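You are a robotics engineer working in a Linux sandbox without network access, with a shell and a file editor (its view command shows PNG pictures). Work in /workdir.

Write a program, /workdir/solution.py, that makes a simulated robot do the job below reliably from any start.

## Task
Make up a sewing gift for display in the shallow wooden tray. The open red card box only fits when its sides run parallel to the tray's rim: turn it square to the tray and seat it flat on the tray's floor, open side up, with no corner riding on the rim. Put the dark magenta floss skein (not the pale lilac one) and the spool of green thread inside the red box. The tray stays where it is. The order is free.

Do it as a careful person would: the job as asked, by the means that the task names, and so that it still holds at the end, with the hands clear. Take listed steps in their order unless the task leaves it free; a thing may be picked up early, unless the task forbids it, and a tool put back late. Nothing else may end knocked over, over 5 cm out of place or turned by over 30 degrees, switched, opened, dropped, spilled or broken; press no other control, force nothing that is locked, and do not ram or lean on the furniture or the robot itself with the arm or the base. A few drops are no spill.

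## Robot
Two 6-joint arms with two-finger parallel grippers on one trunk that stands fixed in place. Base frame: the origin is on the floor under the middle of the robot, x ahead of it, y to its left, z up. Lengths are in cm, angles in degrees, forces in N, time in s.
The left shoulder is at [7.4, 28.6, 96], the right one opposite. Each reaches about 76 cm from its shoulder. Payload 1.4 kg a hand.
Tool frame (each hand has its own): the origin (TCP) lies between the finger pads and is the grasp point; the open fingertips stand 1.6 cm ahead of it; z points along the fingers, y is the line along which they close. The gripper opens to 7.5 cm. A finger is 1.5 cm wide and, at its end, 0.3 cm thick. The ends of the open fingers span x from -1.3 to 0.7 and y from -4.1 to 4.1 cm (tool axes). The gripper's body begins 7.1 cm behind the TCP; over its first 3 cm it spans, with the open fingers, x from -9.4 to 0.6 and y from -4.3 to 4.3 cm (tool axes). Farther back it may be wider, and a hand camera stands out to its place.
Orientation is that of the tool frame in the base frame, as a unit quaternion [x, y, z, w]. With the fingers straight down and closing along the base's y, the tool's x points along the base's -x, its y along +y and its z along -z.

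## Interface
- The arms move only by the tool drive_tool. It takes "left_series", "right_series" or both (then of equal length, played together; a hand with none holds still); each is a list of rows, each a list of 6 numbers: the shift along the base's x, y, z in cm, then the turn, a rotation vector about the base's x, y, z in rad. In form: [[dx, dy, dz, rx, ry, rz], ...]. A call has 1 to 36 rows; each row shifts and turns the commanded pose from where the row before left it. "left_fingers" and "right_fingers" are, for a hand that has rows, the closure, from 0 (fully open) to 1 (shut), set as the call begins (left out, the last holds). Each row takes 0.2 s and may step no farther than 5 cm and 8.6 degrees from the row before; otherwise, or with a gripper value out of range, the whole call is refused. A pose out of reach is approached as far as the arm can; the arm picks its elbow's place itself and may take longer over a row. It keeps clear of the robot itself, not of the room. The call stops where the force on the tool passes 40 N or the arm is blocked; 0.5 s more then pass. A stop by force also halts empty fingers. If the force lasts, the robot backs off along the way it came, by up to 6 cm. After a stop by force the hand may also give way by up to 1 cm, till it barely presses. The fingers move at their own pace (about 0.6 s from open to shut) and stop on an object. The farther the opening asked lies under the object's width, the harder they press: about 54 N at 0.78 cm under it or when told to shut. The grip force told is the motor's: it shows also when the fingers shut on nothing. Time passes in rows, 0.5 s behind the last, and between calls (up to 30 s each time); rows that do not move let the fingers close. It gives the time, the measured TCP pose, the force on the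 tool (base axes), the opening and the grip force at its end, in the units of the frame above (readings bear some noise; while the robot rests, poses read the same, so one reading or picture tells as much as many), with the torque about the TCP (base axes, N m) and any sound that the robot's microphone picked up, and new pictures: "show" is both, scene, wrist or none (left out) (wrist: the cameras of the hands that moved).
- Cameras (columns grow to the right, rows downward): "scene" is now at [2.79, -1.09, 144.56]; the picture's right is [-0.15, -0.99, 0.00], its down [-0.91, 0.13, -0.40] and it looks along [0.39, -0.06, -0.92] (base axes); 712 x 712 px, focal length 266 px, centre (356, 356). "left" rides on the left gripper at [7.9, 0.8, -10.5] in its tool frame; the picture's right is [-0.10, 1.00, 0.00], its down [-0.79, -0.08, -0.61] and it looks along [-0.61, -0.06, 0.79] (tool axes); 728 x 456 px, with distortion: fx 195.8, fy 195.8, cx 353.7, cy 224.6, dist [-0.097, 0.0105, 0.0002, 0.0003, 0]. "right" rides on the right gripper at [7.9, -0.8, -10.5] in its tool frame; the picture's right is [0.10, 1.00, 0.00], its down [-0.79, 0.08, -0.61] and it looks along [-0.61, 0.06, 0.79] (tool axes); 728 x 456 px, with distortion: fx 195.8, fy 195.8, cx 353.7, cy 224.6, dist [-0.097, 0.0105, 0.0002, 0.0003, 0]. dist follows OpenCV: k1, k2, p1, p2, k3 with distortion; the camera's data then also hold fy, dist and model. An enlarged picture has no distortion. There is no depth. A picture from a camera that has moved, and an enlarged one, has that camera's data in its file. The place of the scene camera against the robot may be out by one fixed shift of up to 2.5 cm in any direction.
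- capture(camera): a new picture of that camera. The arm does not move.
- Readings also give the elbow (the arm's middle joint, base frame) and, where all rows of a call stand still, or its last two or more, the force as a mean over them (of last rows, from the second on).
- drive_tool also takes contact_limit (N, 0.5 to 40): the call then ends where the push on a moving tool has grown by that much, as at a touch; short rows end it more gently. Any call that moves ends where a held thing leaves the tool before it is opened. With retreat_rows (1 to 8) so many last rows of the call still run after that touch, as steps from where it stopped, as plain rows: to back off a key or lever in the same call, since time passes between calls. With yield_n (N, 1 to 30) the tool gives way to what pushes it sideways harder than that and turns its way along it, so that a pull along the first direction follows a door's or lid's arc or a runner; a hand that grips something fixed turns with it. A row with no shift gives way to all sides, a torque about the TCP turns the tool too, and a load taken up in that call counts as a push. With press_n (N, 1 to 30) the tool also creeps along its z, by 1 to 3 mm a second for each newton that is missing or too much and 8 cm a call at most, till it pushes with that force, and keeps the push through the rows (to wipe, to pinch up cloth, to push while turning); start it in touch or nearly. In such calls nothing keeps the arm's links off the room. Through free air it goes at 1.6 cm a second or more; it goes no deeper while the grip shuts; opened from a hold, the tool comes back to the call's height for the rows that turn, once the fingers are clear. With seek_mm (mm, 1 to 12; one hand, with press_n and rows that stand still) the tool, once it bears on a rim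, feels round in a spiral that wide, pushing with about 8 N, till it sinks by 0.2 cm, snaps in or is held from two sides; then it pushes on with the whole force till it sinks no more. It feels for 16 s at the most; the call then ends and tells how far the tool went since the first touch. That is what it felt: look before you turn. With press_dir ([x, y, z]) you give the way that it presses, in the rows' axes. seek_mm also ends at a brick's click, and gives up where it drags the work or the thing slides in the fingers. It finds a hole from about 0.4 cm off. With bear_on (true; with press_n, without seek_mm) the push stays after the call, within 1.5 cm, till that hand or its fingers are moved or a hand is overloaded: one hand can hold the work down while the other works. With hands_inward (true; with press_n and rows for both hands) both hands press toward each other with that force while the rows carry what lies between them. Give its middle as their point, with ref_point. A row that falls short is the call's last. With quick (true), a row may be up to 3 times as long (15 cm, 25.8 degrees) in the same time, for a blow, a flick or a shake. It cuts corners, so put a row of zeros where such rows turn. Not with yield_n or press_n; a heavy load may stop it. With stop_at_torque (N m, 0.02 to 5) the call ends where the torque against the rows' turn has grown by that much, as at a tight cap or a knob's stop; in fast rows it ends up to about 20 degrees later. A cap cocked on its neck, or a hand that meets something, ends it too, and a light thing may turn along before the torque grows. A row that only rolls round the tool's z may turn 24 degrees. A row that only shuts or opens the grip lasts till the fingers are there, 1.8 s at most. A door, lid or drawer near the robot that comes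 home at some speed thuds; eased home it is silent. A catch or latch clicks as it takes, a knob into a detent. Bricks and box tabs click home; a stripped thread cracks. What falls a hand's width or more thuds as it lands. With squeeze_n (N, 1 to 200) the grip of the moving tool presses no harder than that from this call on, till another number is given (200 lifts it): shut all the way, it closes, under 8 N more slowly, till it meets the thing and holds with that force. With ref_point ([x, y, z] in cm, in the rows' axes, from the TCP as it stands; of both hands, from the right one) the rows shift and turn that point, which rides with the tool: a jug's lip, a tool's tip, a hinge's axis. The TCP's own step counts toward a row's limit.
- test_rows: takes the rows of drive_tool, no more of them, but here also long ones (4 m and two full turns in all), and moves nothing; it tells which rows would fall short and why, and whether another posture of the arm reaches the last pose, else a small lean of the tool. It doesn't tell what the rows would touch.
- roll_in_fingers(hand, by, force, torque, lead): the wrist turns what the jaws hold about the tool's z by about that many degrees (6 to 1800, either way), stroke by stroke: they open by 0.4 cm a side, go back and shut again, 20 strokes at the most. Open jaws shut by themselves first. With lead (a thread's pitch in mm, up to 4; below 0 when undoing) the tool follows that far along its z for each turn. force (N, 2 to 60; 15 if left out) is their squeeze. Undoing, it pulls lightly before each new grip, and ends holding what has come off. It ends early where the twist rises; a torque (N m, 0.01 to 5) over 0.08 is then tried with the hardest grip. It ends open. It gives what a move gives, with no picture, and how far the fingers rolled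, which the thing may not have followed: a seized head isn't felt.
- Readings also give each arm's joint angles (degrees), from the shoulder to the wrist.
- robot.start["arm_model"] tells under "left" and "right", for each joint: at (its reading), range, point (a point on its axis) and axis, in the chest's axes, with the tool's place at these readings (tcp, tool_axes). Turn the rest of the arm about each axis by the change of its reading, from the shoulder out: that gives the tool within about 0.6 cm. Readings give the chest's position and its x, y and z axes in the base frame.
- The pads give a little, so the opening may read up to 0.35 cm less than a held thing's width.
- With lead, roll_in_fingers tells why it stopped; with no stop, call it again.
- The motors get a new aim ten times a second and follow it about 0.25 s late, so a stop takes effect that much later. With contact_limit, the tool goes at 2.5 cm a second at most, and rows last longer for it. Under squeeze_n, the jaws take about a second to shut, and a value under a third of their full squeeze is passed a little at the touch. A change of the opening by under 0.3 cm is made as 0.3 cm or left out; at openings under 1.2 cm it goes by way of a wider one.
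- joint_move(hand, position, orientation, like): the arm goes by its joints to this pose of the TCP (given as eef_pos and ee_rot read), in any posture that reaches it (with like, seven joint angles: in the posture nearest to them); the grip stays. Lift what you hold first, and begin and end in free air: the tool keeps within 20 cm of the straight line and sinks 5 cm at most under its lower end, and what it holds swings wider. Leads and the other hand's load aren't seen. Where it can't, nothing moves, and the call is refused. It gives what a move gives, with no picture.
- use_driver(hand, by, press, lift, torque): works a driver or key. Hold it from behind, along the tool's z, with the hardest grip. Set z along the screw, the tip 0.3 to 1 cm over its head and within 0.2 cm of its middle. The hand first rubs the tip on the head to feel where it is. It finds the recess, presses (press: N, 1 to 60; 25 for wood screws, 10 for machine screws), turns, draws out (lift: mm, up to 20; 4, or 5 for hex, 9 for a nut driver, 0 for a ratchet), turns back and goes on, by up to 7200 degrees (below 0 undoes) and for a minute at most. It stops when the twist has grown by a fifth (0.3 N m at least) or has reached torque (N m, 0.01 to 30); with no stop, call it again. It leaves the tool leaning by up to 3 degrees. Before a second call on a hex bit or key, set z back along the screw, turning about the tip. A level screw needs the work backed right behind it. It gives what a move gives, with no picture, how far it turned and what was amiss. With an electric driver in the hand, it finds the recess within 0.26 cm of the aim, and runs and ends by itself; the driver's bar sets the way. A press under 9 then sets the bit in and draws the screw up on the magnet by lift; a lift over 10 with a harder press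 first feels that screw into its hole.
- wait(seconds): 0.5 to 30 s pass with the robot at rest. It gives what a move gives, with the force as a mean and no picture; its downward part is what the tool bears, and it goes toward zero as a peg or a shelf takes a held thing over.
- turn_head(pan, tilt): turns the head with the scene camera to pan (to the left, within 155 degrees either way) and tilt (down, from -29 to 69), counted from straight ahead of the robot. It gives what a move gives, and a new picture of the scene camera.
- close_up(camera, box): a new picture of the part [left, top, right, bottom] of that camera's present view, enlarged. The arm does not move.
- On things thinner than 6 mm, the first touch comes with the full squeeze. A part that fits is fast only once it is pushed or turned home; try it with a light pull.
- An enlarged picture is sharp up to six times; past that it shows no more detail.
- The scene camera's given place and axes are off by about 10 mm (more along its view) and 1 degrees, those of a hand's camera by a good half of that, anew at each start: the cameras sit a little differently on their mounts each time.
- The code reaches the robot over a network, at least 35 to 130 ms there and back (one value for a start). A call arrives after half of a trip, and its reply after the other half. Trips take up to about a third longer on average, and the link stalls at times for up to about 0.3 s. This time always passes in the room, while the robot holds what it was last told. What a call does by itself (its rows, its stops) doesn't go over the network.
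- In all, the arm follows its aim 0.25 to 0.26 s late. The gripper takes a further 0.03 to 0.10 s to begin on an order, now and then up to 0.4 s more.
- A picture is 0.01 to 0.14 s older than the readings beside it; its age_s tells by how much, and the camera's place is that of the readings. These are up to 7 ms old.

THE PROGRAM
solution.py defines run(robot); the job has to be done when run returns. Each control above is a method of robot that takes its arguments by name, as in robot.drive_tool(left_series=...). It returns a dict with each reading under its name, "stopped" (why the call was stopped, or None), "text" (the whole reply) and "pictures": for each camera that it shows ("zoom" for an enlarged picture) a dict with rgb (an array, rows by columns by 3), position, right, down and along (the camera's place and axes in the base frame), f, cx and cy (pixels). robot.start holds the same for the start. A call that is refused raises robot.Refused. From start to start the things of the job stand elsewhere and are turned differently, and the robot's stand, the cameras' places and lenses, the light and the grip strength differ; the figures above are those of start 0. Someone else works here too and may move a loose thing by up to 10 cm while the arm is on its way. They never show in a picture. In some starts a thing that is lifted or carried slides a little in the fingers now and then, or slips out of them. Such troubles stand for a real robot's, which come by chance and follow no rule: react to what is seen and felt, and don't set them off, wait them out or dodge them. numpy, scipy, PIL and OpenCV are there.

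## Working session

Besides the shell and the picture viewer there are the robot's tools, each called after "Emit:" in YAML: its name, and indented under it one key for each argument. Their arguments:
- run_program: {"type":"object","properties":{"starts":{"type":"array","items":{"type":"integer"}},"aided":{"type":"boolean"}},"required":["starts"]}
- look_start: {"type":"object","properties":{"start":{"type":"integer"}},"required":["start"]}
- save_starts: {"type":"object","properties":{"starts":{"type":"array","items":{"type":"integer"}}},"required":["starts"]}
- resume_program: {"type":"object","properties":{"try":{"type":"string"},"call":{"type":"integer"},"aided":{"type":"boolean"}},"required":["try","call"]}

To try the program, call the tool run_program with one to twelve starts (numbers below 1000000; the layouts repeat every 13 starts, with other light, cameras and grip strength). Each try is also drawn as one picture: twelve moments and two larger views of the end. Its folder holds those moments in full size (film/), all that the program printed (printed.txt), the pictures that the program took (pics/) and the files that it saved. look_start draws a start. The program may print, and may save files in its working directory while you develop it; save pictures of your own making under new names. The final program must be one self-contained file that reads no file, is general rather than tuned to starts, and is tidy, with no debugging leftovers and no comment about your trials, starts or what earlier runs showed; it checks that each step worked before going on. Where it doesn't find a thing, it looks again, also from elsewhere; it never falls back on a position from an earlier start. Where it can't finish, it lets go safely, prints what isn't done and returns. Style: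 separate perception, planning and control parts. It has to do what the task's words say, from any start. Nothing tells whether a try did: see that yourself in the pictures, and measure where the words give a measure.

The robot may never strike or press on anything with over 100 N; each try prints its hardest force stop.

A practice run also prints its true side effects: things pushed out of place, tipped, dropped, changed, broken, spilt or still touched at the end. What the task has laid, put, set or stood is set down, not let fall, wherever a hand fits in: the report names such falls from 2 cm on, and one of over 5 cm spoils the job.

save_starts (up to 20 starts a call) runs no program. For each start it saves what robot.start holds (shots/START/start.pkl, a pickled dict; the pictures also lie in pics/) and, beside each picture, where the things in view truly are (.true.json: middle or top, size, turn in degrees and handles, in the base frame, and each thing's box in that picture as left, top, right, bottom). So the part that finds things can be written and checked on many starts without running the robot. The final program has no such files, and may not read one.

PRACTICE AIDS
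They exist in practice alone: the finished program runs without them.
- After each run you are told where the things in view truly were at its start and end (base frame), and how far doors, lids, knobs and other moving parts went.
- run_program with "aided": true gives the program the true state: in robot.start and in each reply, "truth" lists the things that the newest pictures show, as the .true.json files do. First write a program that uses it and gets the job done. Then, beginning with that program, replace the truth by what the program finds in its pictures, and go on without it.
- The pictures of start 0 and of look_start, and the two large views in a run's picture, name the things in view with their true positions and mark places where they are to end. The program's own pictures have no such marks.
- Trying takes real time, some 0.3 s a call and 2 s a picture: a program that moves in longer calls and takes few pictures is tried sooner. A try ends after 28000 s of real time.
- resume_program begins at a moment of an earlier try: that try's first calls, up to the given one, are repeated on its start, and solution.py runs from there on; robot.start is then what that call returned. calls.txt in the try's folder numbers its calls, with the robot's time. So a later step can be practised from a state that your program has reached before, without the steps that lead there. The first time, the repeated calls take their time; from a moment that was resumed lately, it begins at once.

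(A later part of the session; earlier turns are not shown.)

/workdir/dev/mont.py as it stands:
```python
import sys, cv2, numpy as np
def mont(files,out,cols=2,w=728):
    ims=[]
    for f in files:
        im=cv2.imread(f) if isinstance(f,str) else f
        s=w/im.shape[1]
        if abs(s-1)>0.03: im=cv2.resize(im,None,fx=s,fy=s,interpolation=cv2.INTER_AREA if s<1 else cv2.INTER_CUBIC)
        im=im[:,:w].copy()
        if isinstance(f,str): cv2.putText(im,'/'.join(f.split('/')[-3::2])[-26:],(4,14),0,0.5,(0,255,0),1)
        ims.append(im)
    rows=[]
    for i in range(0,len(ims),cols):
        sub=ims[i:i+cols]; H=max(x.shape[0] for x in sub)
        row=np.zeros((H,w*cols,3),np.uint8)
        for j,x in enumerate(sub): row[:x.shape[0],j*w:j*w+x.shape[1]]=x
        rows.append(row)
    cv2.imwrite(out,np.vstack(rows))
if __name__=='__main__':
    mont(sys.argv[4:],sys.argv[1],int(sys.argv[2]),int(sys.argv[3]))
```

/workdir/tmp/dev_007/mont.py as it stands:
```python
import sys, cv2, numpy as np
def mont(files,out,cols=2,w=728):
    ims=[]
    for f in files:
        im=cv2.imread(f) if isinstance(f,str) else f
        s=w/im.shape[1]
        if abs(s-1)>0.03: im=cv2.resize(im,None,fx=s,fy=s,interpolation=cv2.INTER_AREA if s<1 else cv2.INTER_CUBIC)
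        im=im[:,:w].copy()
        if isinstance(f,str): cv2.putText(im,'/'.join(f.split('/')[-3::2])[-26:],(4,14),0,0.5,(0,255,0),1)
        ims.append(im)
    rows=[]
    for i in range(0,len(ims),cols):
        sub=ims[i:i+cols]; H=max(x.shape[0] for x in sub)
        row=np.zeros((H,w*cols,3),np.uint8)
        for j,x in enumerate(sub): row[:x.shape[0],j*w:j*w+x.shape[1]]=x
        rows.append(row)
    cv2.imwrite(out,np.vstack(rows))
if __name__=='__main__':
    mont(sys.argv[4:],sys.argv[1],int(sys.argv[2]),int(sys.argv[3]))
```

```bash
cd /workdir && cat dev/harness.py dev/inject.py dev/tr.py dev/show.py; for s in 87 95 96; do echo == $s; cat runs/018_start$s/printed.txt; done
```

```text
# ---- practice harness ----
import sys, pickle as _pk, traceback as _tb, time as _time, builtins as _bi
np.set_printoptions(precision=2, suppress=True, linewidth=220)
_run = run
_lines = []


def print(*a):
    t = ' '.join(map(str, a))
    _lines.append(t)
    if t.startswith(('TROUBLE', 'Trouble', 'Done', 'Not done', 'Traceback')):
        _bi.print(t[:400] if not t.startswith('Traceback') else t)


class _Log:
    def __init__(s, robot):
        s.r, s.Refused, s.log, s.n = robot, robot.Refused, [], 0
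        s.start = robot.start
        s.keep('start', {}, robot.start)

    def keep(s, name, args, r):
        e = {k: v for k, v in r.items() if k != 'pictures'}
        e['pictures'] = {k: {**p, 'rgb': cv2.imencode('.png', p['rgb'])[1]} for k, p in (r.get('pictures') or {}).items()}
        s.log.append((name, args, e))

    def __getattr__(s, name):
        def call(**a):
            r = getattr(s.r, name)(**a)
            s.n += 1
            s.keep(name, a, r)
            if name == 'drive_tool':
                h = 'left' if 'left_series' in a else 'right'
                t = np.sum(a[h + '_series'][1:] or [STILL], 0)
                print('      #%d t%.0f %s d%s r%s -> %s F%s w%.2f %s' % (s.n, r['clock'], h[0], t[:3], np.degrees(t[3:]).round(1), np.array(r[h + '_eef_pos']), np.array(r[h + '_contact_force']), r[h + '_gripper_width'], r['stopped'] or ''))
            else:
                print('      #%d %s %s' % (s.n, name, a.get('camera', '')))
            return r
        return call


def _after(name, tell):
    f = globals()[name]

    def g(*a, **k):
        r = f(*a, **k)
        try:
            print(tell(r, *a, **k))
        except Exception as e:
            print('   (%s: %r)' % (name, e))
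        return r
    globals()[name] = g


_after('look_round', lambda s, *a: 'scene %.2f %s %s' % (s.bench, ' '.join('%s%s' % (k, step_of(v)) for k, v in s.poses.items()), s.unfinished()))
_after('plan_move', lambda p, name, *a: 'plan %s %s %.1f %s' % (name, p.hand.name, p.cost, step_of(p.grip)))
_after('take_bearings', lambda r, h, s: 'errors %s %s %s cam %s' % (h.name, h.errors[0][:3, 3], step_of(h.errors[1])[3:], h.camera_error[:3, 3]))
_after('see_held', lambda r, name, h, *a: '   held %s %s at %s' % (name, step_of(h.held), step_of(h.pose @ h.held)))
_after('see_box_over_tray', lambda f, *a: '   tray fit %d %.2f %s' % (f.matched, f.share, step_of(f.pose)))
_relax = Hand.relax
Hand.relax = lambda s, short: (print('   relax', short, sys._getframe(1).f_code.co_name), _relax(s, short))[1]
_after('still_holds', lambda r, *a: '   still holds %s' % r)


def run(robot):
    log = _Log(robot)
    try:
        _run(log)
    except Exception:
        print(_tb.format_exc())
    print('cpu', _time.process_time())
    open('trace.txt', 'w').write('\n'.join(_lines) + '\n')
    _pk.dump(log.log, open('log.pkl', 'wb'))


# ---- practice: let a carried thing fall once ----
_inj = {}
_bring = bring


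def bring(name, *a, **k):
    if _inj.get('name') == name and 'armed' not in _inj:
        _inj['armed'] = True
    return _bring(name, *a, **k)


_getattr = _Log.__getattr__


def _injecting(s, name):
    call = _getattr(s, name)
    if not _inj:
        dice = np.random.default_rng(int(abs(s.start['left_eef_pos'][0] * 1e4 + s.start['right_eef_pos'][1] * 1e2)))
        _inj.update(name=dice.choice(_NAMES), part=dice.uniform(*_PART))
        _bi.print('inject', _inj)
    if name != 'drive_tool':
        return call

    def drive(**a):
        h = 'left' if 'left_series' in a else 'right'
        rows = a[h + '_series']
        if _inj.get('armed') and 'contact_limit' not in a and np.linalg.norm(np.sum(rows, 0)[:2]) > 3:
            _inj['armed'] = False
            call(**{**a, h + '_series': rows[:max(1, int(len(rows) * _inj['part']))]})
            call(**{h + '_series': [STILL] * 5, h + '_fingers': 1 - {'box': 3, 'skein': 3.5, 'spool': 5}[_inj['name']] / 7.5})
            r = call(**{h + '_series': [STILL] * 4, h + '_fingers': 1.0})
            return {**r, 'stopped': 'the held thing left the tool'}
        return call(**a)
    return drive


_Log.__getattr__ = _injecting
_NAMES, _PART = ['skein', 'skein', 'skein', 'skein'], (0.55, 0.85)
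# truth of box in tray over a range of calls
import sys,pickle,numpy as np
np.set_printoptions(precision=2,suppress=True)
L=pickle.load(open(sys.argv[1]+'/log.pkl','rb')); last=None
for n in range(int(sys.argv[2]),int(sys.argv[3])):
    T={t['name']:t for t in L[n][2].get('truth',[]) if 'centre' in t}
    s=' '.join('%s %s y%s t%s'%(k.split()[-1],T[k]['centre'],T[k]['yaw'],T[k]['tilt']) for k in sorted(T) if k.split()[-1] in sys.argv[4:])
    if s!=last: print(n,s)
    last=s
import sys,pickle,cv2,numpy as np; sys.path.insert(0,'/workdir/dev')
from mont import mont
L=pickle.load(open(sys.argv[1]+'/log.pkl','rb')); ims=[]
cols=int(sys.argv[2]); w=int(sys.argv[3])
for n in sys.argv[4:]:
    n,*crop=n.split(':')
    for k,p in L[int(n)][2]['pictures'].items():
        im=cv2.imdecode(p['rgb'],1)[:,:,::-1].copy()
        if crop: a,b,c,d=map(int,crop[0].split(',')); im=im[b:d,a:c].copy()
        im=cv2.resize(im,None,fx=w/im.shape[1],fy=w/im.shape[1],interpolation=cv2.INTER_CUBIC)
        cv2.putText(im,n,(4,16),0,0.6,(0,255,0),1); ims.append(im)
mont(ims,'/workdir/tmp/a.png',cols,w)
== 87
inject {'name': np.str_('skein'), 'part': 0.656693085392445}
Trouble with the skein: the left hand was stopped: the held thing left the tool. Looking again.
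Trouble with the skein: the box does not show where it was. Looking again.
Done: the box is seated in the tray, with the skein and the spool in it.
== 95
inject {'name': np.str_('skein'), 'part': 0.6774911989041845}
Trouble with the box: the box does not show where it was. Looking again.
Trouble with the skein: the left hand was stopped: the held thing left the tool. Looking again.
Trouble with the skein: the box does not show where it was. Looking again.
Not done: the red box or the wooden tray was not found.
== 96
inject {'name': np.str_('skein'), 'part': 0.7146750370527103}
Trouble with the skein: the left hand was stopped: the held thing left the tool. Looking again.
Trouble with the skein: the box does not show where it was. Looking again.
Not done: the red box or the wooden tray was not found.
```

```bash
cd /workdir && python3 dev/audit.py 018; ls runs/018_start95; grep -n "" runs/018_start95/trace.txt | wc -l
```

```text
018_start87 maxF 11 #103 Trouble with the skein: the left hand was stopped: the held thing left the tool. Looking again. | #133   floss tray moved [-5.4 -2.4  0. ] y175.0 t0 | #135 Trouble with the skein: the box does not show where it was. Looking again.
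018_start90 maxF 9 #94 Trouble with the skein: the left hand was stopped: the held thing left the tool. Looking again. | #126   magenta floss skein moved [-0.2 -0.2 -1.5] y85.0 t161
018_start93 maxF 10 #98 Trouble with the skein: the left hand was stopped: the held thing left the tool. Looking again. | #140   thread spool moved [ 1.9 -8.1  0. ] y14.0 t0 | #143 Trouble with the spool: the spool does not show where it was. Looking again.
018_start94 maxF 12 #99 Trouble with the skein: the left hand was stopped: the held thing left the tool. Looking again. | #134   floss tray moved [-0.7 -1.2  0. ] y-92.0 t0
018_start95 maxF 13 #35   red gift box moved [ 4.7 -4.9  0. ] y40.0 t0 | #39 Trouble with the box: the box does not show where it was. Looking again. | #122 Trouble with the skein: the left hand was stopped: the held thing left the tool. Looking again. | #156   floss tray moved [0.3 1.9 0. ] y9.0 t0 | #158 Trouble with the skein: the box does not show where it was. Looking again. | #183 Not done: the red box or the wooden tray was not found.
018_start96 maxF 8 #97 Trouble with the skein: the left hand was stopped: the held thing left the tool. Looking again. | #128   floss tray moved [-4.5 -3.3  0. ] y-122.0 t0 | #130 Trouble with the skein: the box does not show where it was. Looking again. | #155 Not done: the red box or the wooden tray was not found.
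018_start97 maxF 11 #76   magenta floss skein moved [ 5.3 -0.5  0. ] y-4.0 t1 | #80 Trouble with the skein: the skein is no longer where it was. Looking again. | #114 Trouble with the skein: the left hand was stopped: the held thing left the tool. Looking again.
018_start98 maxF 13 #97 Trouble with the skein: the left hand was stopped: the held thing left the tool. Looking again.
calls.txt
film
film.png
log.pkl
pics
printed.txt
solution.py
trace.txt
228
```

```bash
cd /workdir && for s in "87 103 137" "95 122 160" "96 97 132" "94 99 138"; do set -- $s; echo "=== $1"; awk -v a="#$2 " -v b="#$3 " 'index($0,a){p=1} index($0,b){p=0} p' runs/018_start$1/trace.txt | grep -v close_up | cut -c1-200; python3 dev/tr.py runs/018_start$1 $2 $3 box tray skein; done
```

```text
=== 87
      #103 t172 l d[-25.93  32.17   9.64] r[  8.5  -4.5 -35.4] -> [29.95 42.91 98.75] F[0.5 0.9 0.3] w7.45 
Trouble with the skein: the left hand was stopped: the held thing left the tool. Looking again.
      #104 capture scene
scene 76.49 tray[49.94  3.47 76.49  0.    0.   29.96] box[50.22  3.65 77.02  0.05  0.04 29.86] skein[54.6  12.13 80.49  0.08  5.7  -1.53] spool[ 53.16 -13.84  76.47  -0.29  -0.24   0.  ] ['skein', 'sp
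plan skein left 7.6 [ -2.55   0.     0.31   0.   155.    -0.  ]
      #107 t179 l d[ 17.37 -36.57  -0.29] r[8.8 9.1 5.6] -> [47.25  6.6  98.82] F[-5.6  2.9 -2.4] w7.45 
      #108 capture left
errors left [-1.59  0.39 -0.14] [-0.09  1.41 -4.49] cam [-0.3  -0.53 -0.77]
      #110 t182 l d[1.88 7.74 3.87] r[-0.8 -3.2 10.7] -> [ 49.34  14.37 102.49] F[ 1.3 -1.1 -0.7] w7.45 
      #111 capture left
plan skein left 7.6 [ -2.55   0.     0.31   0.   155.    -0.  ]
      #112 t185 l d[  4.34  -2.56 -13.29] r[ 0.4  5.3 18.7] -> [53.63 11.65 89.39] F[-5.6  2.9 -1.5] w3.74 
      #113 capture left
      #114 t188 l d[-0.24 -0.14 -4.17] r[ 0.3 -0.5  0.2] -> [53.38 11.71 85.19] F[1.2 0.4 0.8] w3.74 
      #115 t189 l d[ 0.01 -0.2   0.03] r[-0.1 -0.1 -0.2] -> [53.47 11.32 85.17] F[-2.9  2.   1.3] w3.74 
      #116 t190 l d[-0.08  0.19  0.05] r[0.1 0.4 0.1] -> [53.27 11.68 84.9 ] F[-6.4  3.4 -1. ] w3.74 
      #117 capture left
      #118 t192 l d[ 0.08 -0.04 -1.67] r[ 0.  -0.2  0.3] -> [53.41 11.48 83.62] F[ 4.1 -2.1  2.6] w3.74 
      #119 t194 l d[-0.06  0.16 -0.39] r[-0.2 -0.1 -0. ] -> [53.33 11.7  83.12] F[ 4.7 -3.4 -1. ] w3.74 
      #120 capture left
      #121 t196 l d[-0.03 -0.08 -1.89] r[-0.  -0.1  0.1] -> [53.4  11.55 81.35] F[-1.1 -0.4  1.3] w3.74 
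      #122 t200 l d[0. 0. 0.] r[0. 0. 0.] -> [53.44 11.57 81.18] F[-6.   2.3  1.4] w0.29 
      #123 t202 l d[0.   0.   3.26] r[ 0. -0.  0.] -> [53.45 11.57 84.15] F[ 0.3  0.1 -2.6] w0.22 
      #124 capture left
   held skein [  -2.03   -0.13    1.44    1.01 -154.75   -0.14] at [54.26 11.81 83.34  0.16  5.58 -1.15]
      #125 t205 l d[-4.04 -7.79  0.06] r[-0.6 -5.5 -8.8] -> [49.39  3.83 84.57] F[ 5.7 -4.2  0.4] w0.22 
      #126 capture left
   still holds True
      #127 t207 l d[0.   0.   3.08] r[ 0. -0.  0.] -> [49.42  3.81 87.44] F[-0.7  0.8 -2.4] w0.22 
      #128 t210 l d[3.98 7.74 0.21] r[0.6 5.5 8.5] -> [53.55 11.45 87.75] F[-10.8   3.6  -0.4] w0.22 
      #129 t213 l d[-0.15  0.1  -5.7 ] r[ 0.1 -0.   0.2] -> [53.45 11.6  82.35] F[-0.8  0.2  2. ] w0.22 
      #130 t215 l d[-0.05 -0.05 -0.5 ] r[-0.1  0.2 -0. ] -> [53.31 11.53 81.7 ] F[-1.9  1.   1.6] w0.22 
      #131 t216 l d[ 0.09  0.02 -0.5 ] r[-0.  -0.2  0.1] -> [53.47 11.65 81.33] F[-1.2 -0.2  1.8] w0.22 
      #132 t218 l d[-0.07 -0.1  -0.5 ] r[-0.1  0.2 -0.1] -> [53.34 11.4  80.65] F[0.  0.9 1.6] w0.22 
      #133 t220 l d[0. 0. 0.] r[0. 0. 0.] -> [53.17 11.44 80.38] F[-5.1  2.4  0.9] w2.63 
      #134 t223 l d[0.   0.   8.25] r[ 0. -0.  0.] -> [53.59 11.31 88.82] F[-0.9  0.8 -1.8] w2.63 
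      #135 t227 l d[-23.59  31.69   9.18] r[ -6.2 -12.7 -34.5] -> [29.85 43.18 98.5 ] F[-1.1 -2.9 -2.4] w7.49 
Trouble with the skein: the box does not show where it was. Looking again.
      #136 capture scene
103 skein [56.5, 12.0, 79.8] y-35.0 t127 box [51.9, 3.5, 78.1] y-150.0 t0
107 tray [51.5, 3.3, 77.1] y-150.0 t0 skein [56.5, 12.0, 79.8] y-35.0 t127 box [51.9, 3.5, 78.1] y-150.0 t0 box [80.1, -14.9, 77.3] y137.0 t0
110 tray [51.5, 3.3, 77.1] y-150.0 t0 skein [56.5, 12.0, 79.8] y-35.0 t127 box [51.9, 3.5, 78.1] y-150.0 t0
112 skein [94.0, 27.0, 76.3] y-90.0 t0 tray [51.5, 3.3, 77.1] y-150.0 t0 skein [56.5, 12.0, 79.8] y-35.0 t127 box [51.9, 3.5, 78.1] y-150.0 t0 box [80.1, -14.9, 77.3] y137.0 t0 skein [90.0, 27.0, 76.3] y-90.0 t0
122 skein [94.0, 27.0, 76.3] y-90.0 t0 tray [48.8, 4.8, 77.1] y-169.0 t0 skein [56.7, 12.0, 79.9] y-36.0 t128 box [48.7, 4.8, 78.1] y-172.0 t0 box [80.1, -14.9, 77.3] y137.0 t0 skein [90.0, 27.0, 76.3] y-90.0 t0
123 skein [94.0, 27.0, 76.3] y-90.0 t0 tray [48.7, 5.4, 77.1] y-174.0 t0 skein [56.6, 12.0, 82.7] y-35.0 t126 box [48.5, 5.3, 79.6] y-176.0 t9 box [80.1, -14.9, 77.3] y137.0 t0 skein [90.0, 27.0, 76.3] y-90.0 t0
125 tray [46.1, 0.9, 77.1] y175.0 t0 skein [52.7, 3.9, 83.3] y-42.0 t126 box [44.7, 0.9, 78.1] y175.0 t0 box [80.1, -14.9, 77.3] y137.0 t0
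127 tray [46.1, 0.9, 77.1] y175.0 t0 skein [52.7, 3.9, 86.2] y-42.0 t126 box [44.7, 0.9, 78.1] y175.0 t0 box [80.1, -14.9, 77.3] y137.0 t0
128 skein [94.0, 27.0, 76.3] y-90.0 t0 tray [46.1, 0.9, 77.1] y175.0 t0 skein [56.7, 11.6, 86.4] y-35.0 t126 box [44.7, 0.9, 78.1] y175.0 t0 box [80.1, -14.9, 77.3] y137.0 t0 skein [90.0, 27.0, 76.3] y-90.0 t0
129 skein [94.0, 27.0, 76.3] y-90.0 t0 tray [46.1, 0.9, 77.1] y175.0 t0 skein [56.6, 11.8, 81.0] y-35.0 t125 box [44.7, 0.9, 78.1] y175.0 t0 box [80.1, -14.9, 77.3] y137.0 t0 skein [90.0, 27.0, 76.3] y-90.0 t0
130 skein [94.0, 27.0, 76.3] y-90.0 t0 tray [46.1, 0.9, 77.1] y175.0 t0 skein [56.5, 11.8, 80.4] y-35.0 t125 box [44.7, 0.9, 78.1] y175.0 t0 box [80.1, -14.9, 77.3] y137.0 t0 skein [90.0, 27.0, 76.3] y-90.0 t0
131 skein [94.0, 27.0, 76.3] y-90.0 t0 tray [46.1, 0.9, 77.1] y175.0 t0 skein [56.6, 11.9, 80.0] y-35.0 t125 box [44.7, 0.9, 78.1] y175.0 t0 box [80.1, -14.9, 77.3] y137.0 t0 skein [90.0, 27.0, 76.3] y-90.0 t0
132 skein [94.0, 27.0, 76.3] y-90.0 t0 tray [46.1, 0.9, 77.1] y175.0 t0 skein [56.5, 11.9, 79.3] y-35.0 t125 box [44.7, 0.9, 78.1] y175.0 t0 box [80.1, -14.9, 77.3] y137.0 t0 skein [90.0, 27.0, 76.3] y-90.0 t0
133 skein [94.0, 27.0, 76.3] y-90.0 t0 tray [46.1, 0.9, 77.1] y175.0 t0 skein [56.1, 13.3, 76.1] y-38.0 t161 box [44.7, 0.9, 78.1] y175.0 t0 box [80.1, -14.9, 77.3] y137.0 t0 skein [90.0, 27.0, 76.3] y-90.0 t0
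135 skein [56.1, 13.3, 76.1] y-38.0 t161 box [44.7, 0.9, 78.1] y175.0 t0
=== 95
      #122 t209 l d[-23.77  33.52  10.14] r[ 15.4 -13.8 -73.8] -> [29.81 43.06 98.69] F[-1.5 -2.4 -1.6] w7.48 
Trouble with the skein: the left hand was stopped: the held thing left the tool. Looking again.
      #123 capture scene
scene 76.35 tray[54.4   3.49 76.35  0.    0.    1.2 ] box[55.12  3.51 76.89  0.09  0.25  0.56] skein[  53.15   10.55   80.18  -28.16   -7.89 -146.38] spool[39.26  5.76 76.33 -0.04 -0.42  0.  ] ['skein
plan skein left 12.4 [   0.67   -0.43    0.18 -155.05   -7.33   41.55]
      #126 t215 l d[ 17.95 -34.93   0.74] r[3.6 1.7 9.6] -> [47.96  8.14 99.68] F[-1.7  0.7 -0.6] w7.48 
      #127 capture left
errors left [-1.38  0.07 -0.31] [ 0.48  1.51 -2.1 ] cam [-0.42 -0.06 -0.95]
      #129 t218 l d[-0.38  5.22  2.87] r[2.4 4.8 6.5] -> [ 47.73  13.56 102.55] F[-5.1  1.8 -3. ] w7.48 
      #130 capture left
plan skein left 12.4 [   0.67   -0.43    0.18 -155.05   -7.33   41.55]
      #131 t224 l d[  6.11  -2.99 -13.64] r[-21.4  14.2  58. ] -> [53.8  10.41 88.85] F[-9.   3.1 -0.7] w3.78 
      #132 capture left
      #133 t226 l d[ 0.19  0.15 -3.99] r[ 0.6  0.  -0.2] -> [54.2  10.53 85.24] F[ 0.5 -0.2  2. ] w3.78 
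      #134 t228 l d[-0.21  0.03 -0.38] r[ 0.2  0.5 -0.3] -> [53.98 10.52 84.61] F[0.3 0.1 1.8] w3.78 
      #135 t230 l d[0.01 0.04 0.25] r[-0.1  0.1  0.2] -> [53.97 10.54 84.94] F[ 1.9 -0.6 -0.5] w3.78 
      #136 capture left
      #137 t232 l d[-0.02 -0.09 -2.05] r[-0.   0.  -0.2] -> [53.82 10.37 83.1 ] F[-0.5  0.3  2.2] w3.78 
      #138 t234 l d[ 0.13  0.08 -0.21] r[-0.  -0.   0.1] -> [53.86 10.57 82.62] F[-4.9  0.8  1. ] w3.78 
      #139 t235 l d[ 0.09 -0.12  0.27] r[-0.2 -0.3  0.1] -> [53.97 10.34 82.87] F[-1.3  0.5 -1.2] w3.78 
      #140 capture left
      #141 t238 l d[-0.11 -0.08 -1.91] r[ 0. -0. -0.] -> [54.03 10.32 81.2 ] F[-1.   0.9  1.3] w3.78 
      #142 t239 l d[-0.17 -0.06 -0.24] r[-0.   0.2 -0.2] -> [53.92 10.23 80.87] F[-0.3 -0.4  2.2] w3.78 
      #143 t243 l d[0. 0. 0.] r[0. 0. 0.] -> [54.05  9.78 80.88] F[-1.8  0.6  1.9] w0.52 
      #144 t246 l d[0.   0.   3.72] r[0. 0. 0.] -> [53.47  9.93 84.07] F[-0.3 -0.5 -2.5] w0.37 
      #145 t247 l d[ 0.58 -0.15  0.53] r[-0.4 -1.3  0. ] -> [54.25 10.21 84.68] F[-1.5 -0.3 -3.2] w0.37 
      #146 t249 l d[-0.2  -0.43 -0.08] r[-0.4  0.1 -0.8] -> [54.16  9.88 84.64] F[ 3.6  0.1 -1.2] w0.37 
      #147 capture left
   held skein [ -0.38   0.22   0.25 155.23   8.35 -41.37] at [  53.01   10.31   84.07  -27.27   -8.63 -148.58]
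      #148 t251 l d[ 2.13 -6.88 -0.25] r[ 12.7 -16.4  10.8] -> [56.16  3.04 84.36] F[-4.9  4.4 -0.6] w0.37 
      #149 capture left
   still holds True
      #150 t253 l d[0.   0.   2.81] r[ 0. -0.  0.] -> [56.38  2.82 86.81] F[ 0.5  0.7 -2.9] w0.37 
      #151 t255 l d[-2.46  7.41  0.36] r[-12.8  17.   -9.7] -> [53.72 10.48 87.44] F[-1.4  0.6 -2.7] w0.37 
      #152 t260 l d[ 0.2  -0.25 -5.87] r[ 0.3 -0.3 -1.1] -> [54.21  9.98 82.55] F[ 0.  -0.3  2.3] w0.37 
      #153 t261 l d[-0.29  0.25 -0.5 ] r[0.2 1.  0.4] -> [54.   10.12 82.02] F[-1.  -0.1  1.5] w0.36 
      #154 t263 l d[-0.08  0.11 -0.5 ] r[0.3 0.1 0.1] -> [54.1  10.15 81.86] F[ 2.2 -1.2  3.3] w0.36 
   relax [ 0.16  0.84  1.07 -0.27  0.43 -0.14] touch_down
      #155 t264 l d[ 0.41 -0.33  0.97] r[-0.6 -1.1 -0.3] -> [54.18 10.08 82.01] F[-3.7  0.8  0.1] w0.36 
      #156 t266 l d[0. 0. 0.] r[0. 0. 0.] -> [54.18 10.07 82.01] F[-2.3  0.9  0.7] w2.56 
      #157 t269 l d[0.   0.   6.65] r[0. 0. 0.] -> [54.56 10.03 88.88] F[-0.1  0.2 -1.8] w2.56 
      #158 t274 l d[-24.56  32.97   9.12] r[ 17.9 -24.4 -71.3] -> [29.78 42.79 98.53] F[-1.  -3.8 -1.2] w7.46 
Trouble with the skein: the box does not show where it was. Looking again.
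      #159 capture scene
122 skein [55.2, 10.5, 79.5] y-169.0 t116 box [56.7, 3.6, 78.1] y180.0 t0
126 tray [55.8, 3.6, 77.1] y1.0 t0 skein [55.2, 10.5, 79.5] y-169.0 t116 box [56.7, 3.6, 78.1] y180.0 t0 box [80.1, -4.9, 77.3] y137.0 t0
129 tray [55.8, 3.6, 77.1] y1.0 t0 skein [55.2, 10.5, 79.5] y-169.0 t116 box [56.7, 3.6, 78.1] y180.0 t0
131 tray [55.8, 3.6, 77.1] y1.0 t0 skein [92.8, -2.5, 77.3] y-91.0 t5 skein [55.2, 10.5, 79.5] y-169.0 t116 box [56.7, 3.6, 78.1] y180.0 t0 box [80.1, -4.9, 77.3] y137.0 t0
141 tray [55.8, 3.6, 77.1] y1.0 t0 skein [92.8, -2.5, 77.3] y-91.0 t5 skein [55.2, 10.5, 79.5] y-169.0 t116 box [56.7, 3.6, 78.1] y180.0 t0 box [80.1, -4.9, 77.3] y137.0 t0 skein [90.0, 37.0, 76.3] y-90.0 t0
143 tray [56.5, 4.7, 77.1] y5.0 t0 skein [92.8, -2.5, 77.3] y-91.0 t5 skein [55.4, 10.4, 79.8] y-138.0 t78 box [58.2, 4.2, 80.4] y-163.0 t20 box [80.1, -4.9, 77.3] y137.0 t0
144 tray [56.1, 5.5, 77.1] y9.0 t0 skein [92.8, -2.5, 77.3] y-91.0 t5 skein [54.8, 10.6, 82.9] y-137.0 t78 box [58.7, 5.3, 81.5] y-150.0 t9 box [80.1, -4.9, 77.3] y137.0 t0
145 tray [56.1, 5.5, 77.1] y9.0 t0 skein [92.8, -2.5, 77.3] y-91.0 t5 skein [55.6, 10.9, 83.5] y-136.0 t77 box [59.5, 5.6, 82.2] y-150.0 t9 box [80.1, -4.9, 77.3] y137.0 t0
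146 tray [56.1, 5.5, 77.1] y9.0 t0 skein [92.8, -2.5, 77.3] y-91.0 t5 skein [55.6, 10.8, 83.5] y-136.0 t77 box [59.5, 5.6, 82.2] y-150.0 t9 box [80.1, -4.9, 77.3] y137.0 t0
148 tray [56.1, 5.5, 77.1] y9.0 t0 skein [92.8, -2.5, 77.3] y-91.0 t5 skein [57.8, 4.5, 83.4] y-124.0 t77 box [62.9, 0.3, 82.3] y-140.0 t14 box [80.1, -4.9, 77.3] y137.0 t0
150 tray [56.1, 5.5, 77.1] y9.0 t0 skein [92.8, -2.5, 77.3] y-91.0 t5 skein [58.0, 4.3, 85.7] y-124.0 t78 box [63.1, 0.1, 84.5] y-140.0 t15 box [80.1, -4.9, 77.3] y137.0 t0
151 tray [56.1, 5.5, 77.1] y9.0 t0 skein [92.8, -2.5, 77.3] y-91.0 t5 skein [55.1, 11.2, 86.2] y-135.0 t78 box [59.1, 6.0, 84.8] y-148.0 t9 box [80.1, -4.9, 77.3] y137.0 t0
152 tray [56.1, 5.5, 77.1] y9.0 t0 skein [92.8, -2.5, 77.3] y-91.0 t5 skein [55.7, 10.9, 81.5] y-136.0 t78 box [59.9, 5.8, 80.5] y-148.0 t7 box [80.1, -4.9, 77.3] y137.0 t0 skein [90.0, 37.0, 76.3] y-90.0 t0
153 tray [56.1, 5.5, 77.1] y9.0 t0 skein [92.8, -2.5, 77.3] y-91.0 t5 skein [55.4, 10.9, 80.9] y-136.0 t78 box [59.8, 5.9, 80.4] y-147.0 t13 box [80.1, -4.9, 77.3] y137.0 t0
154 tray [56.1, 5.5, 77.1] y9.0 t0 skein [92.8, -2.5, 77.3] y-91.0 t5 skein [55.5, 10.9, 80.8] y-136.0 t78 box [59.8, 5.8, 80.5] y-147.0 t14 box [80.1, -4.9, 77.3] y137.0 t0
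155 tray [56.1, 5.5, 77.1] y9.0 t0 skein [92.8, -2.5, 77.3] y-91.0 t5 skein [55.6, 10.8, 80.9] y-136.0 t78 box [59.9, 5.8, 80.4] y-147.0 t13 box [80.1, -4.9, 77.3] y137.0 t0
156 tray [56.1, 5.5, 77.1] y9.0 t0 skein [92.8, -2.5, 77.3] y-91.0 t5 skein [54.7, 11.0, 78.4] y-96.0 t11 box [60.4, 5.7, 79.9] y-148.0 t0 box [80.1, -4.9, 77.3] y137.0 t0
158 skein [54.7, 11.0, 78.4] y-96.0 t11 box [60.4, 5.7, 79.9] y-148.0 t0
=== 96
      #97 t162 l d[-22.48  32.49   9.93] r[ -7.7 -11.6  -2.7] -> [29.95 42.68 98.8 ] F[-0.9 -4.2 -1.3] w7.48 
Trouble with the skein: the left hand was stopped: the held thing left the tool. Looking again.
      #98 capture scene
scene 76.49 tray[53.02  3.99 76.49  0.    0.   87.61] box[52.89  4.49 77.04  0.18  0.07 87.97] skein[ 54.27  10.69  80.69   0.38   1.38 -30.7 ] spool[ 36.49 -17.47  76.47  -0.33  -0.24   0.  ] ['skein
plan skein left 6.1 [ -1.44  -0.     0.35  -0.   160.     0.  ]
      #101 t168 l d[ 15.93 -34.74   0.62] r[ 2.9  8.  14.2] -> [45.91  8.35 99.62] F[-4.4  4.6 -2. ] w7.48 
      #102 capture left
errors left [ 0.41  0.09 -0.33] [-0.64  2.01  2.91] cam [ 0.26  0.19 -0.63]
      #104 t171 l d[0.96 5.05 3.46] r[0.4 0.5 7.1] -> [ 46.98  13.2  103.73] F[ 4.5 -2.1  3.5] w7.48 
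      #105 capture left
plan skein left 6.1 [ -1.44  -0.     0.35  -0.   160.     0.  ]
      #106 t174 l d[  5.65  -1.87 -14.31] r[ 3.   6.  -8.9] -> [52.46 11.4  89.27] F[-6.9  2.2 -0.3] w3.78 
      #107 capture left
      #108 t176 l d[ 0.12  0.16 -3.85] r[-0.2 -0.5 -1.1] -> [52.81 11.49 85.2 ] F[-4.5  1.  -0.1] w3.78 
      #109 t178 l d[-0.23  0.07  0.22] r[-0.2 -0.1  0.3] -> [52.65 11.5  85.24] F[ 5.5 -2.1  0. ] w3.78 
      #110 capture left
      #111 t181 l d[-0.08  0.07 -1.82] r[ 0.1 -0.1  0.2] -> [52.62 11.65 83.84] F[0.2 0.3 2.1] w3.78 
      #112 t182 l d[-0.05 -0.08 -0.42] r[ 0.1  0.3 -0. ] -> [52.41 11.46 83.35] F[0.7 1.  1.4] w3.78 
      #113 t183 l d[0.16 0.11 0.07] r[ 0.2  0.1 -0.1] -> [52.58 11.67 83.26] F[-6.3  1.7  0.3] w3.78 
      #114 capture left
      #115 t185 l d[-0.09 -0.04 -1.84] r[-0.1 -0.2 -0.4] -> [52.59 11.38 81.58] F[ 0.  -0.3  2.2] w3.78 
      #116 t187 l d[-0.1   0.25 -0.16] r[0.2 0.  0.3] -> [52.44 11.77 81.31] F[ 4.3 -2.3 -1.3] w3.78 
      #117 t190 l d[0. 0. 0.] r[0. 0. 0.] -> [52.52 11.84 81.3 ] F[-0.9 -0.3  0.6] w0.45 
      #118 t193 l d[0.   0.   2.97] r[-0.  0. -0.] -> [52.57 12.04 83.96] F[ 0.4 -0.8 -1.9] w0.50 
      #119 capture left
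   held skein [  -1.15   -0.05    0.66    1.86 -160.33   -0.49] at [ 54.06  11.42  83.35   0.77   1.41 -32.47]
      #120 t195 l d[-0.87 -6.59  0.29] r[ -0.9  -1.  -19.6] -> [51.93  5.56 84.49] F[-5.9  2.8 -0.5] w0.48 
      #121 capture left
   still holds True
      #122 t197 l d[0.   0.   3.12] r[-0.  0. -0.] -> [51.81  5.38 87.33] F[ 0.5  0.5 -1.1] w0.48 
      #123 t199 l d[0.63 6.39 0.28] r[ 0.4  1.3 19.4] -> [52.32 11.56 87.68] F[ 6.2 -2.8  0. ] w0.48 
      #124 t203 l d[ 0.12  0.21 -5.67] r[-0.  -0.4  0.9] -> [52.65 11.74 83.12] F[0.1 0.4 4.5] w0.45 
      #125 t205 l d[-0.21  0.03 -0.5 ] r[ 0.2  0.6 -0.5] -> [52.68 11.67 82.8 ] F[-5.6  2.7  3.6] w0.45 
      #126 t206 l d[-0.24  0.1  -0.5 ] r[-0.   0.9  0.1] -> [52.76 11.87 82.67] F[-3.5  1.5  5.1] w0.45 
   relax [-0.21  1.66  0.52  0.13 -0.26  0.19] touch_down
      #127 t208 l d[ 0.58 -0.02  1.25] r[-0.5 -1.7  0.4] -> [52.81 11.87 82.79] F[ 3.5 -1.2  2.1] w0.45 
      #128 t210 l d[0. 0. 0.] r[0. 0. 0.] -> [52.64 11.91 82.52] F[-3.2  0.4  0.4] w2.55 
      #129 t212 l d[0.   0.   6.31] r[-0.  0. -0.] -> [52.91 11.78 89.03] F[-0.5  0.1 -2. ] w2.55 
      #130 t216 l d[-22.91  31.22   8.97] r[ -6.3 -12.1 -11.6] -> [30.05 42.88 98.68] F[-1.  -2.7 -1.4] w7.45 
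Trouble with the skein: the box does not show where it was. Looking again.
      #131 capture scene
97 skein [54.2, 10.8, 79.8] y-76.0 t179 box [52.8, 4.7, 78.1] y88.0 t0
101 tray [52.8, 4.2, 77.1] y-92.0 t0 skein [54.2, 10.8, 79.8] y-76.0 t179 box [52.8, 4.7, 78.1] y88.0 t0 box [75.1, -9.9, 77.3] y137.0 t0
106 skein [89.0, 32.0, 76.3] y-90.0 t0 tray [52.8, 4.2, 77.1] y-92.0 t0 skein [87.8, -7.5, 77.3] y-91.0 t5 skein [54.2, 10.8, 79.8] y-76.0 t179 box [52.8, 4.7, 78.1] y88.0 t0 box [75.1, -9.9, 77.3] y137.0 t0 skein [85.0, 32.0, 76.3] y-90.0 t0
117 skein [89.0, 32.0, 76.3] y-90.0 t0 tray [50.5, 4.9, 77.1] y-108.0 t0 skein [87.8, -7.5, 77.3] y-91.0 t5 skein [54.7, 11.2, 80.3] y-30.0 t90 box [50.8, 4.8, 78.2] y71.0 t0 box [75.1, -9.9, 77.3] y137.0 t0 skein [85.0, 32.0, 76.3] y-90.0 t0
118 skein [89.0, 32.0, 76.3] y-90.0 t0 tray [50.5, 4.9, 77.1] y-108.0 t0 skein [87.8, -7.5, 77.3] y-91.0 t5 skein [54.7, 11.3, 82.9] y-28.0 t87 box [50.8, 5.2, 79.8] y70.0 t7 box [75.1, -9.9, 77.3] y137.0 t0 skein [85.0, 32.0, 76.3] y-90.0 t0
119 skein [89.0, 32.0, 76.3] y-90.0 t0 tray [50.5, 4.9, 77.1] y-108.0 t0 skein [87.8, -7.5, 77.3] y-91.0 t5 skein [54.7, 11.3, 82.8] y-28.0 t87 box [50.8, 5.2, 79.8] y70.0 t7 box [75.1, -9.9, 77.3] y137.0 t0 skein [85.0, 32.0, 76.3] y-90.0 t0
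120 tray [48.4, 1.0, 77.1] y-121.0 t0 skein [87.8, -7.5, 77.3] y-91.0 t5 skein [54.0, 4.6, 83.4] y-47.0 t87 box [48.3, 0.0, 80.3] y52.0 t7 box [75.1, -9.9, 77.3] y137.0 t0 skein [85.0, 32.0, 76.3] y-90.0 t0
121 tray [48.4, 1.0, 77.1] y-122.0 t0 skein [87.8, -7.5, 77.3] y-91.0 t5 skein [54.0, 4.6, 83.4] y-47.0 t87 box [48.3, 0.0, 80.4] y52.0 t6 box [75.1, -9.9, 77.3] y137.0 t0 skein [85.0, 32.0, 76.3] y-90.0 t0
122 tray [48.3, 0.9, 77.1] y-122.0 t0 skein [87.8, -7.5, 77.3] y-91.0 t5 skein [53.8, 4.4, 86.1] y-48.0 t87 box [48.1, -0.1, 83.0] y51.0 t7 box [75.1, -9.9, 77.3] y137.0 t0 skein [85.0, 32.0, 76.3] y-90.0 t0
123 skein [89.0, 32.0, 76.3] y-90.0 t0 tray [48.3, 0.9, 77.1] y-122.0 t0 skein [87.8, -7.5, 77.3] y-91.0 t5 skein [54.5, 10.8, 86.5] y-30.0 t87 box [50.4, 4.8, 83.4] y69.0 t7 box [75.1, -9.9, 77.3] y137.0 t0 skein [85.0, 32.0, 76.3] y-90.0 t0
124 skein [89.0, 32.0, 76.3] y-90.0 t0 tray [48.3, 0.9, 77.1] y-122.0 t0 skein [87.8, -7.5, 77.3] y-91.0 t5 skein [54.8, 11.0, 82.1] y-31.0 t91 box [50.9, 4.6, 80.1] y71.0 t2 box [75.1, -9.9, 77.3] y137.0 t0 skein [85.0, 32.0, 76.3] y-90.0 t0
125 skein [89.0, 32.0, 76.3] y-90.0 t0 tray [48.3, 0.9, 77.1] y-122.0 t0 skein [87.8, -7.5, 77.3] y-91.0 t5 skein [55.0, 11.2, 81.8] y-32.0 t91 box [51.0, 4.7, 80.6] y72.0 t7 box [75.1, -9.9, 77.3] y137.0 t0 skein [85.0, 32.0, 76.3] y-90.0 t0
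126 skein [89.0, 32.0, 76.3] y-90.0 t0 tray [48.3, 0.9, 77.1] y-122.0 t0 skein [87.8, -7.5, 77.3] y-91.0 t5 skein [55.0, 11.3, 81.7] y-33.0 t92 box [51.1, 4.8, 80.8] y72.0 t9 box [75.1, -9.9, 77.3] y137.0 t0 skein [85.0, 32.0, 76.3] y-90.0 t0
127 skein [89.0, 32.0, 76.3] y-90.0 t0 tray [48.3, 0.9, 77.1] y-122.0 t0 skein [87.8, -7.5, 77.3] y-91.0 t5 skein [55.0, 11.3, 81.7] y-33.0 t92 box [51.1, 4.8, 80.8] y72.0 t10 box [75.1, -9.9, 77.3] y137.0 t0 skein [85.0, 32.0, 76.3] y-90.0 t0
128 skein [89.0, 32.0, 76.3] y-90.0 t0 tray [48.3, 0.9, 77.1] y-122.0 t0 skein [87.8, -7.5, 77.3] y-91.0 t5 skein [54.7, 10.7, 82.1] y-23.0 t80 box [51.0, 4.5, 79.9] y72.0 t0 box [75.1, -9.9, 77.3] y137.0 t0 skein [85.0, 32.0, 76.3] y-90.0 t0
130 skein [54.7, 10.7, 82.1] y-23.0 t80 box [51.0, 4.5, 79.9] y72.0 t0
=== 94
      #99 t161 l d[-27.94  35.69  10.57] r[-17.    7.5  -0.1] -> [29.88 42.92 98.91] F[-0.8 -3.8 -1.9] w7.51 
Trouble with the skein: the left hand was stopped: the held thing left the tool. Looking again.
      #100 capture scene
scene 75.22 tray[ 59.64   1.58  75.22  -0.    -0.   -90.57] box[ 59.42   1.88  75.85  -0.11   0.18 -90.82] skein[ 60.38  12.01  77.84 -24.63   7.15 145.83] spool[ 51.7  -13.88  75.19  -0.29  -0.36   0
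plan skein left 9.8 [   4.07   -0.25    0.4  -169.85   -0.65    7.42]
      #103 t168 l d[ 19.46 -39.13   0.46] r[ 3.4  3.5 14.3] -> [49.46  4.04 99.79] F[-8.5  6.2 -5.1] w7.51 
      #104 capture left
errors left [ 1.26  2.78 -1.35] [2.25 0.2  1.59] cam [-0.   -0.5   0.28]
      #106 t171 l d[0.21 8.32 1.65] r[-0.   0.6 10.1] -> [ 49.95  12.39 101.78] F[-1.1  0.1 -1.4] w7.51 
      #107 capture left
plan skein left 9.8 [   4.07   -0.25    0.4  -169.85   -0.65    7.42]
      #108 t174 l d[  5.94  -0.82 -15.55] r[ -5.4  10.1 -18.2] -> [55.84 11.38 86.08] F[-7.7  1.7 -1.2] w3.81 
      #109 capture left
      #110 t177 l d[-0.18  0.29 -3.94] r[-0.7  0.4  1.4] -> [55.9  11.59 82.43] F[-1.   0.2  0.8] w3.81 
      #111 t178 l d[-0.24  0.08 -0.29] r[ 0.1 -0.2  0.3] -> [55.5  11.63 81.72] F[ 5.9 -1.2 -0.5] w3.81 
      #112 t180 l d[0.16 0.04 0.42] r[ 0.  -0.5  0.1] -> [55.76 11.86 82.17] F[-0.7  0.1 -1. ] w3.81 
      #113 capture left
      #114 t182 l d[-0.09 -0.21 -2.02] r[-0.   0.2  0.1] -> [55.76 11.57 80.45] F[ 0.5 -0.1  0.9] w3.81 
      #115 t184 l d[-0.09  0.08 -0.3 ] r[-0.2  0.6 -0.1] -> [55.73 11.67 80.07] F[-2.   0.5  0.6] w3.81 
      #116 capture left
      #117 t186 l d[-0.12 -0.08 -1.93] r[0.1 0.1 0.2] -> [55.63 11.55 78.32] F[ 0.3 -0.5  1.9] w3.81 
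      #118 t190 l d[0. 0. 0.] r[0. 0. 0.] -> [55.65 11.63 78.06] F[-9.4  2.3  1.6] w0.22 
      #119 t194 l d[0.   0.   5.13] r[ 0.  0. -0.] -> [55.7  11.69 82.83] F[-0.5 -0.2 -2.3] w0.18 
      #120 capture left
   held skein [ -3.92  -0.13   0.91 169.92   0.77  -6.94] at [ 60.26  12.3   82.25 -24.54   7.17 148.13]
      #121 t200 l d[ -0.32 -15.45   1.6 ] r[-21.9  11.5  76.6] -> [55.43 -3.8  84.65] F[ 3.8 -1.4 -0.3] w0.15 
      #122 capture left
   held skein [ -3.92  -0.13   0.91 169.92   0.77  -6.94] at [  60.38    3.43   82.81   11.53  -20.5  -128.61]
      #123 t203 l d[-0.89 -1.6  -2.48] r[-1.8  0.1 -0.8] -> [55.24 -5.48 82.94] F[1.5 0.  2.5] w0.15 
      #124 t204 l d[-0.7   0.08 -0.77] r[ 0.5  1.7 -0.4] -> [54.18 -5.62 81.91] F[-0.5  2.   1.3] w0.15 
      #125 t206 l d[0.36 0.22 0.26] r[-0.2 -0.3  0.1] -> [54.16 -5.33 81.97] F[-3.3  1.7  0.4] w0.15 
      #126 capture left
   held skein [ -3.92  -0.13   0.91 169.92   0.77  -6.94] at [  59.14    1.81   80.03    8.97  -21.72 -128.77]
      #127 t208 l d[ 0.36 -0.02 -2.26] r[-0.1 -1.2 -0.3] -> [54.46 -5.32 79.71] F[-2.3  0.8  1.5] w0.15 
      #128 t210 l d[ 0.06 -0.03 -1.1 ] r[ 0.  -0.5 -0.3] -> [54.77 -5.6  78.98] F[-3.3  2.3  2.5] w0.15 
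      #129 t212 l d[-0.25  0.25 -0.5 ] r[0.3 0.7 0.4] -> [54.88 -5.51 78.81] F[-1.2  0.9  2.7] w0.15 
      #130 t213 l d[-0.36  0.16 -0.5 ] r[0.5 1.  0. ] -> [54.82 -5.62 78.63] F[-3.1  2.1  3. ] w0.15 
      #131 t215 l d[-0.3   0.27 -0.5 ] r[0.6 0.9 0.2] -> [54.86 -5.48 78.54] F[ 0.9 -0.9  2.9] w0.15 
      #132 t216 l d[-0.34  0.13 -0.5 ] r[ 0.4  1.  -0.1] -> [54.82 -5.51 78.52] F[-1.8  1.5  4.2] w0.15 
   relax [ 0.03  0.89  0.42  3.74 -0.12 -0.84] touch_down
      #133 t218 l d[ 1.15 -0.72  1.44] r[-1.7 -3.4 -0.5] -> [55.11 -5.67 78.67] F[-1.3 -0.1  1.7] w0.15 
      #134 t220 l d[0. 0. 0.] r[0. 0. 0.] -> [55.41 -5.91 79.14] F[-2.5  0.9  1.7] w2.55 
      #135 t224 l d[0.   0.   9.51] r[-0. -0. -0.] -> [54.99 -5.6  87.49] F[ 0.7 -0.3 -1.6] w2.55 
      #136 t230 l d[-24.99  48.6   10.51] r[ 29.8 -23.8 -81.7] -> [29.91 43.12 98.76] F[-0.7 -2.1 -1.3] w7.51 
      #137 capture scene
99 skein [59.1, 9.5, 79.0] y-171.0 t28 box [58.5, -0.7, 78.1] y90.0 t0
103 tray [58.5, -1.0, 77.1] y-90.0 t0 skein [59.1, 9.5, 79.0] y-171.0 t28 box [58.5, -0.7, 78.1] y90.0 t0 box [80.1, -14.9, 77.3] y137.0 t0
106 tray [58.5, -1.0, 77.1] y-90.0 t0 skein [59.1, 9.5, 79.0] y-171.0 t28 box [58.5, -0.7, 78.1] y90.0 t0
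108 skein [94.0, 27.0, 76.3] y-90.0 t0 tray [58.5, -1.0, 77.1] y-90.0 t0 skein [92.8, -12.5, 77.3] y-91.0 t5 skein [59.1, 9.5, 79.0] y-171.0 t28 box [58.5, -0.7, 78.1] y90.0 t0 box [80.1, -14.9, 77.3] y137.0 t0 skein [90.0, 27.0, 76.3] y-90.0 t0
109 skein [94.0, 27.0, 76.3] y-90.0 t0 tray [58.5, -1.0, 77.1] y-90.0 t0 skein [59.1, 9.5, 79.0] y-171.0 t28 box [58.5, -0.7, 78.1] y90.0 t0 box [80.1, -14.9, 77.3] y137.0 t0 skein [90.0, 27.0, 76.3] y-90.0 t0
118 skein [94.0, 27.0, 76.3] y-90.0 t0 tray [58.3, -1.4, 77.1] y-91.0 t0 skein [60.0, 10.6, 76.8] y-153.0 t1 box [58.3, -1.1, 78.1] y89.0 t0 box [80.1, -14.9, 77.3] y137.0 t0 skein [90.0, 27.0, 76.3] y-90.0 t0
119 skein [94.0, 27.0, 76.3] y-90.0 t0 tray [57.8, -2.2, 77.1] y-92.0 t0 skein [59.8, 10.2, 81.3] y-160.0 t6 box [57.8, -1.8, 78.1] y88.0 t0 box [80.1, -14.9, 77.3] y137.0 t0 skein [90.0, 27.0, 76.3] y-90.0 t0
121 tray [57.8, -2.2, 77.1] y-92.0 t0 skein [92.8, -12.5, 77.3] y-91.0 t5 skein [58.7, -0.6, 82.0] y-88.0 t24 box [57.5, -2.0, 78.1] y89.0 t0 box [80.1, -14.9, 77.3] y137.0 t0
123 tray [57.8, -2.2, 77.1] y-92.0 t0 skein [92.8, -12.5, 77.3] y-91.0 t5 skein [58.5, -1.9, 81.0] y-86.0 t16 box [57.4, -2.2, 78.1] y88.0 t0 box [80.1, -14.9, 77.3] y137.0 t0
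124 tray [57.8, -2.2, 77.1] y-92.0 t0 skein [92.8, -12.5, 77.3] y-91.0 t5 skein [57.3, -2.1, 80.1] y-85.0 t12 box [57.4, -2.2, 78.1] y88.0 t0 box [80.1, -14.9, 77.3] y137.0 t0
125 tray [57.8, -2.2, 77.1] y-92.0 t0 skein [92.8, -12.5, 77.3] y-91.0 t5 skein [57.1, -2.1, 80.0] y-85.0 t12 box [57.4, -2.2, 78.1] y88.0 t0 box [80.1, -14.9, 77.3] y137.0 t0
127 tray [57.8, -2.2, 77.1] y-92.0 t0 skein [92.8, -12.5, 77.3] y-91.0 t5 skein [57.4, -2.1, 77.8] y-85.0 t12 box [57.4, -2.2, 78.1] y88.0 t0 box [80.1, -14.9, 77.3] y137.0 t0
128 tray [57.8, -2.2, 77.1] y-92.0 t0 skein [92.8, -12.5, 77.3] y-91.0 t5 skein [57.7, -2.3, 77.4] y-85.0 t10 box [57.5, -2.2, 78.1] y88.0 t0 box [80.1, -14.9, 77.3] y137.0 t0
129 tray [57.8, -2.2, 77.1] y-92.0 t0 skein [92.8, -12.5, 77.3] y-91.0 t5 skein [57.8, -2.3, 77.3] y-85.0 t10 box [57.6, -2.2, 78.1] y88.0 t0 box [80.1, -14.9, 77.3] y137.0 t0
130 tray [57.8, -2.2, 77.1] y-92.0 t0 skein [92.8, -12.5, 77.3] y-91.0 t5 skein [57.8, -2.3, 77.1] y-85.0 t9 box [57.6, -2.2, 78.1] y88.0 t0 box [80.1, -14.9, 77.3] y137.0 t0
131 tray [57.8, -2.2, 77.1] y-92.0 t0 skein [92.8, -12.5, 77.3] y-91.0 t5 skein [57.8, -2.2, 77.1] y-85.0 t9 box [57.6, -2.1, 78.1] y88.0 t0 box [80.1, -14.9, 77.3] y137.0 t0
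133 tray [57.8, -2.2, 77.1] y-92.0 t0 skein [92.8, -12.5, 77.3] y-91.0 t5 skein [58.0, -2.3, 77.1] y-84.0 t9 box [57.6, -2.1, 78.1] y88.0 t0 box [80.1, -14.9, 77.3] y137.0 t0
134 tray [57.8, -2.2, 77.1] y-92.0 t0 skein [92.8, -12.5, 77.3] y-91.0 t5 skein [57.9, -2.2, 77.2] y-83.0 t1 box [57.4, -1.9, 78.1] y89.0 t0 box [80.1, -14.9, 77.3] y137.0 t0
136 skein [57.9, -2.2, 77.2] y-83.0 t1 box [57.4, -1.9, 78.1] y89.0 t0
```

```bash
cd /workdir && python3 dev/show.py runs/018_start87 2 728 111 117 120 124 && cp tmp/a.png tmp/a87.png && python3 dev/show.py runs/018_start95 2 728 130 136 140 147 && cp tmp/a.png tmp/a95.png && python3 dev/show.py runs/018_start96 2 728 105 110 114 119 && cp tmp/a.png tmp/a96.png
```

```text
(no output)
```

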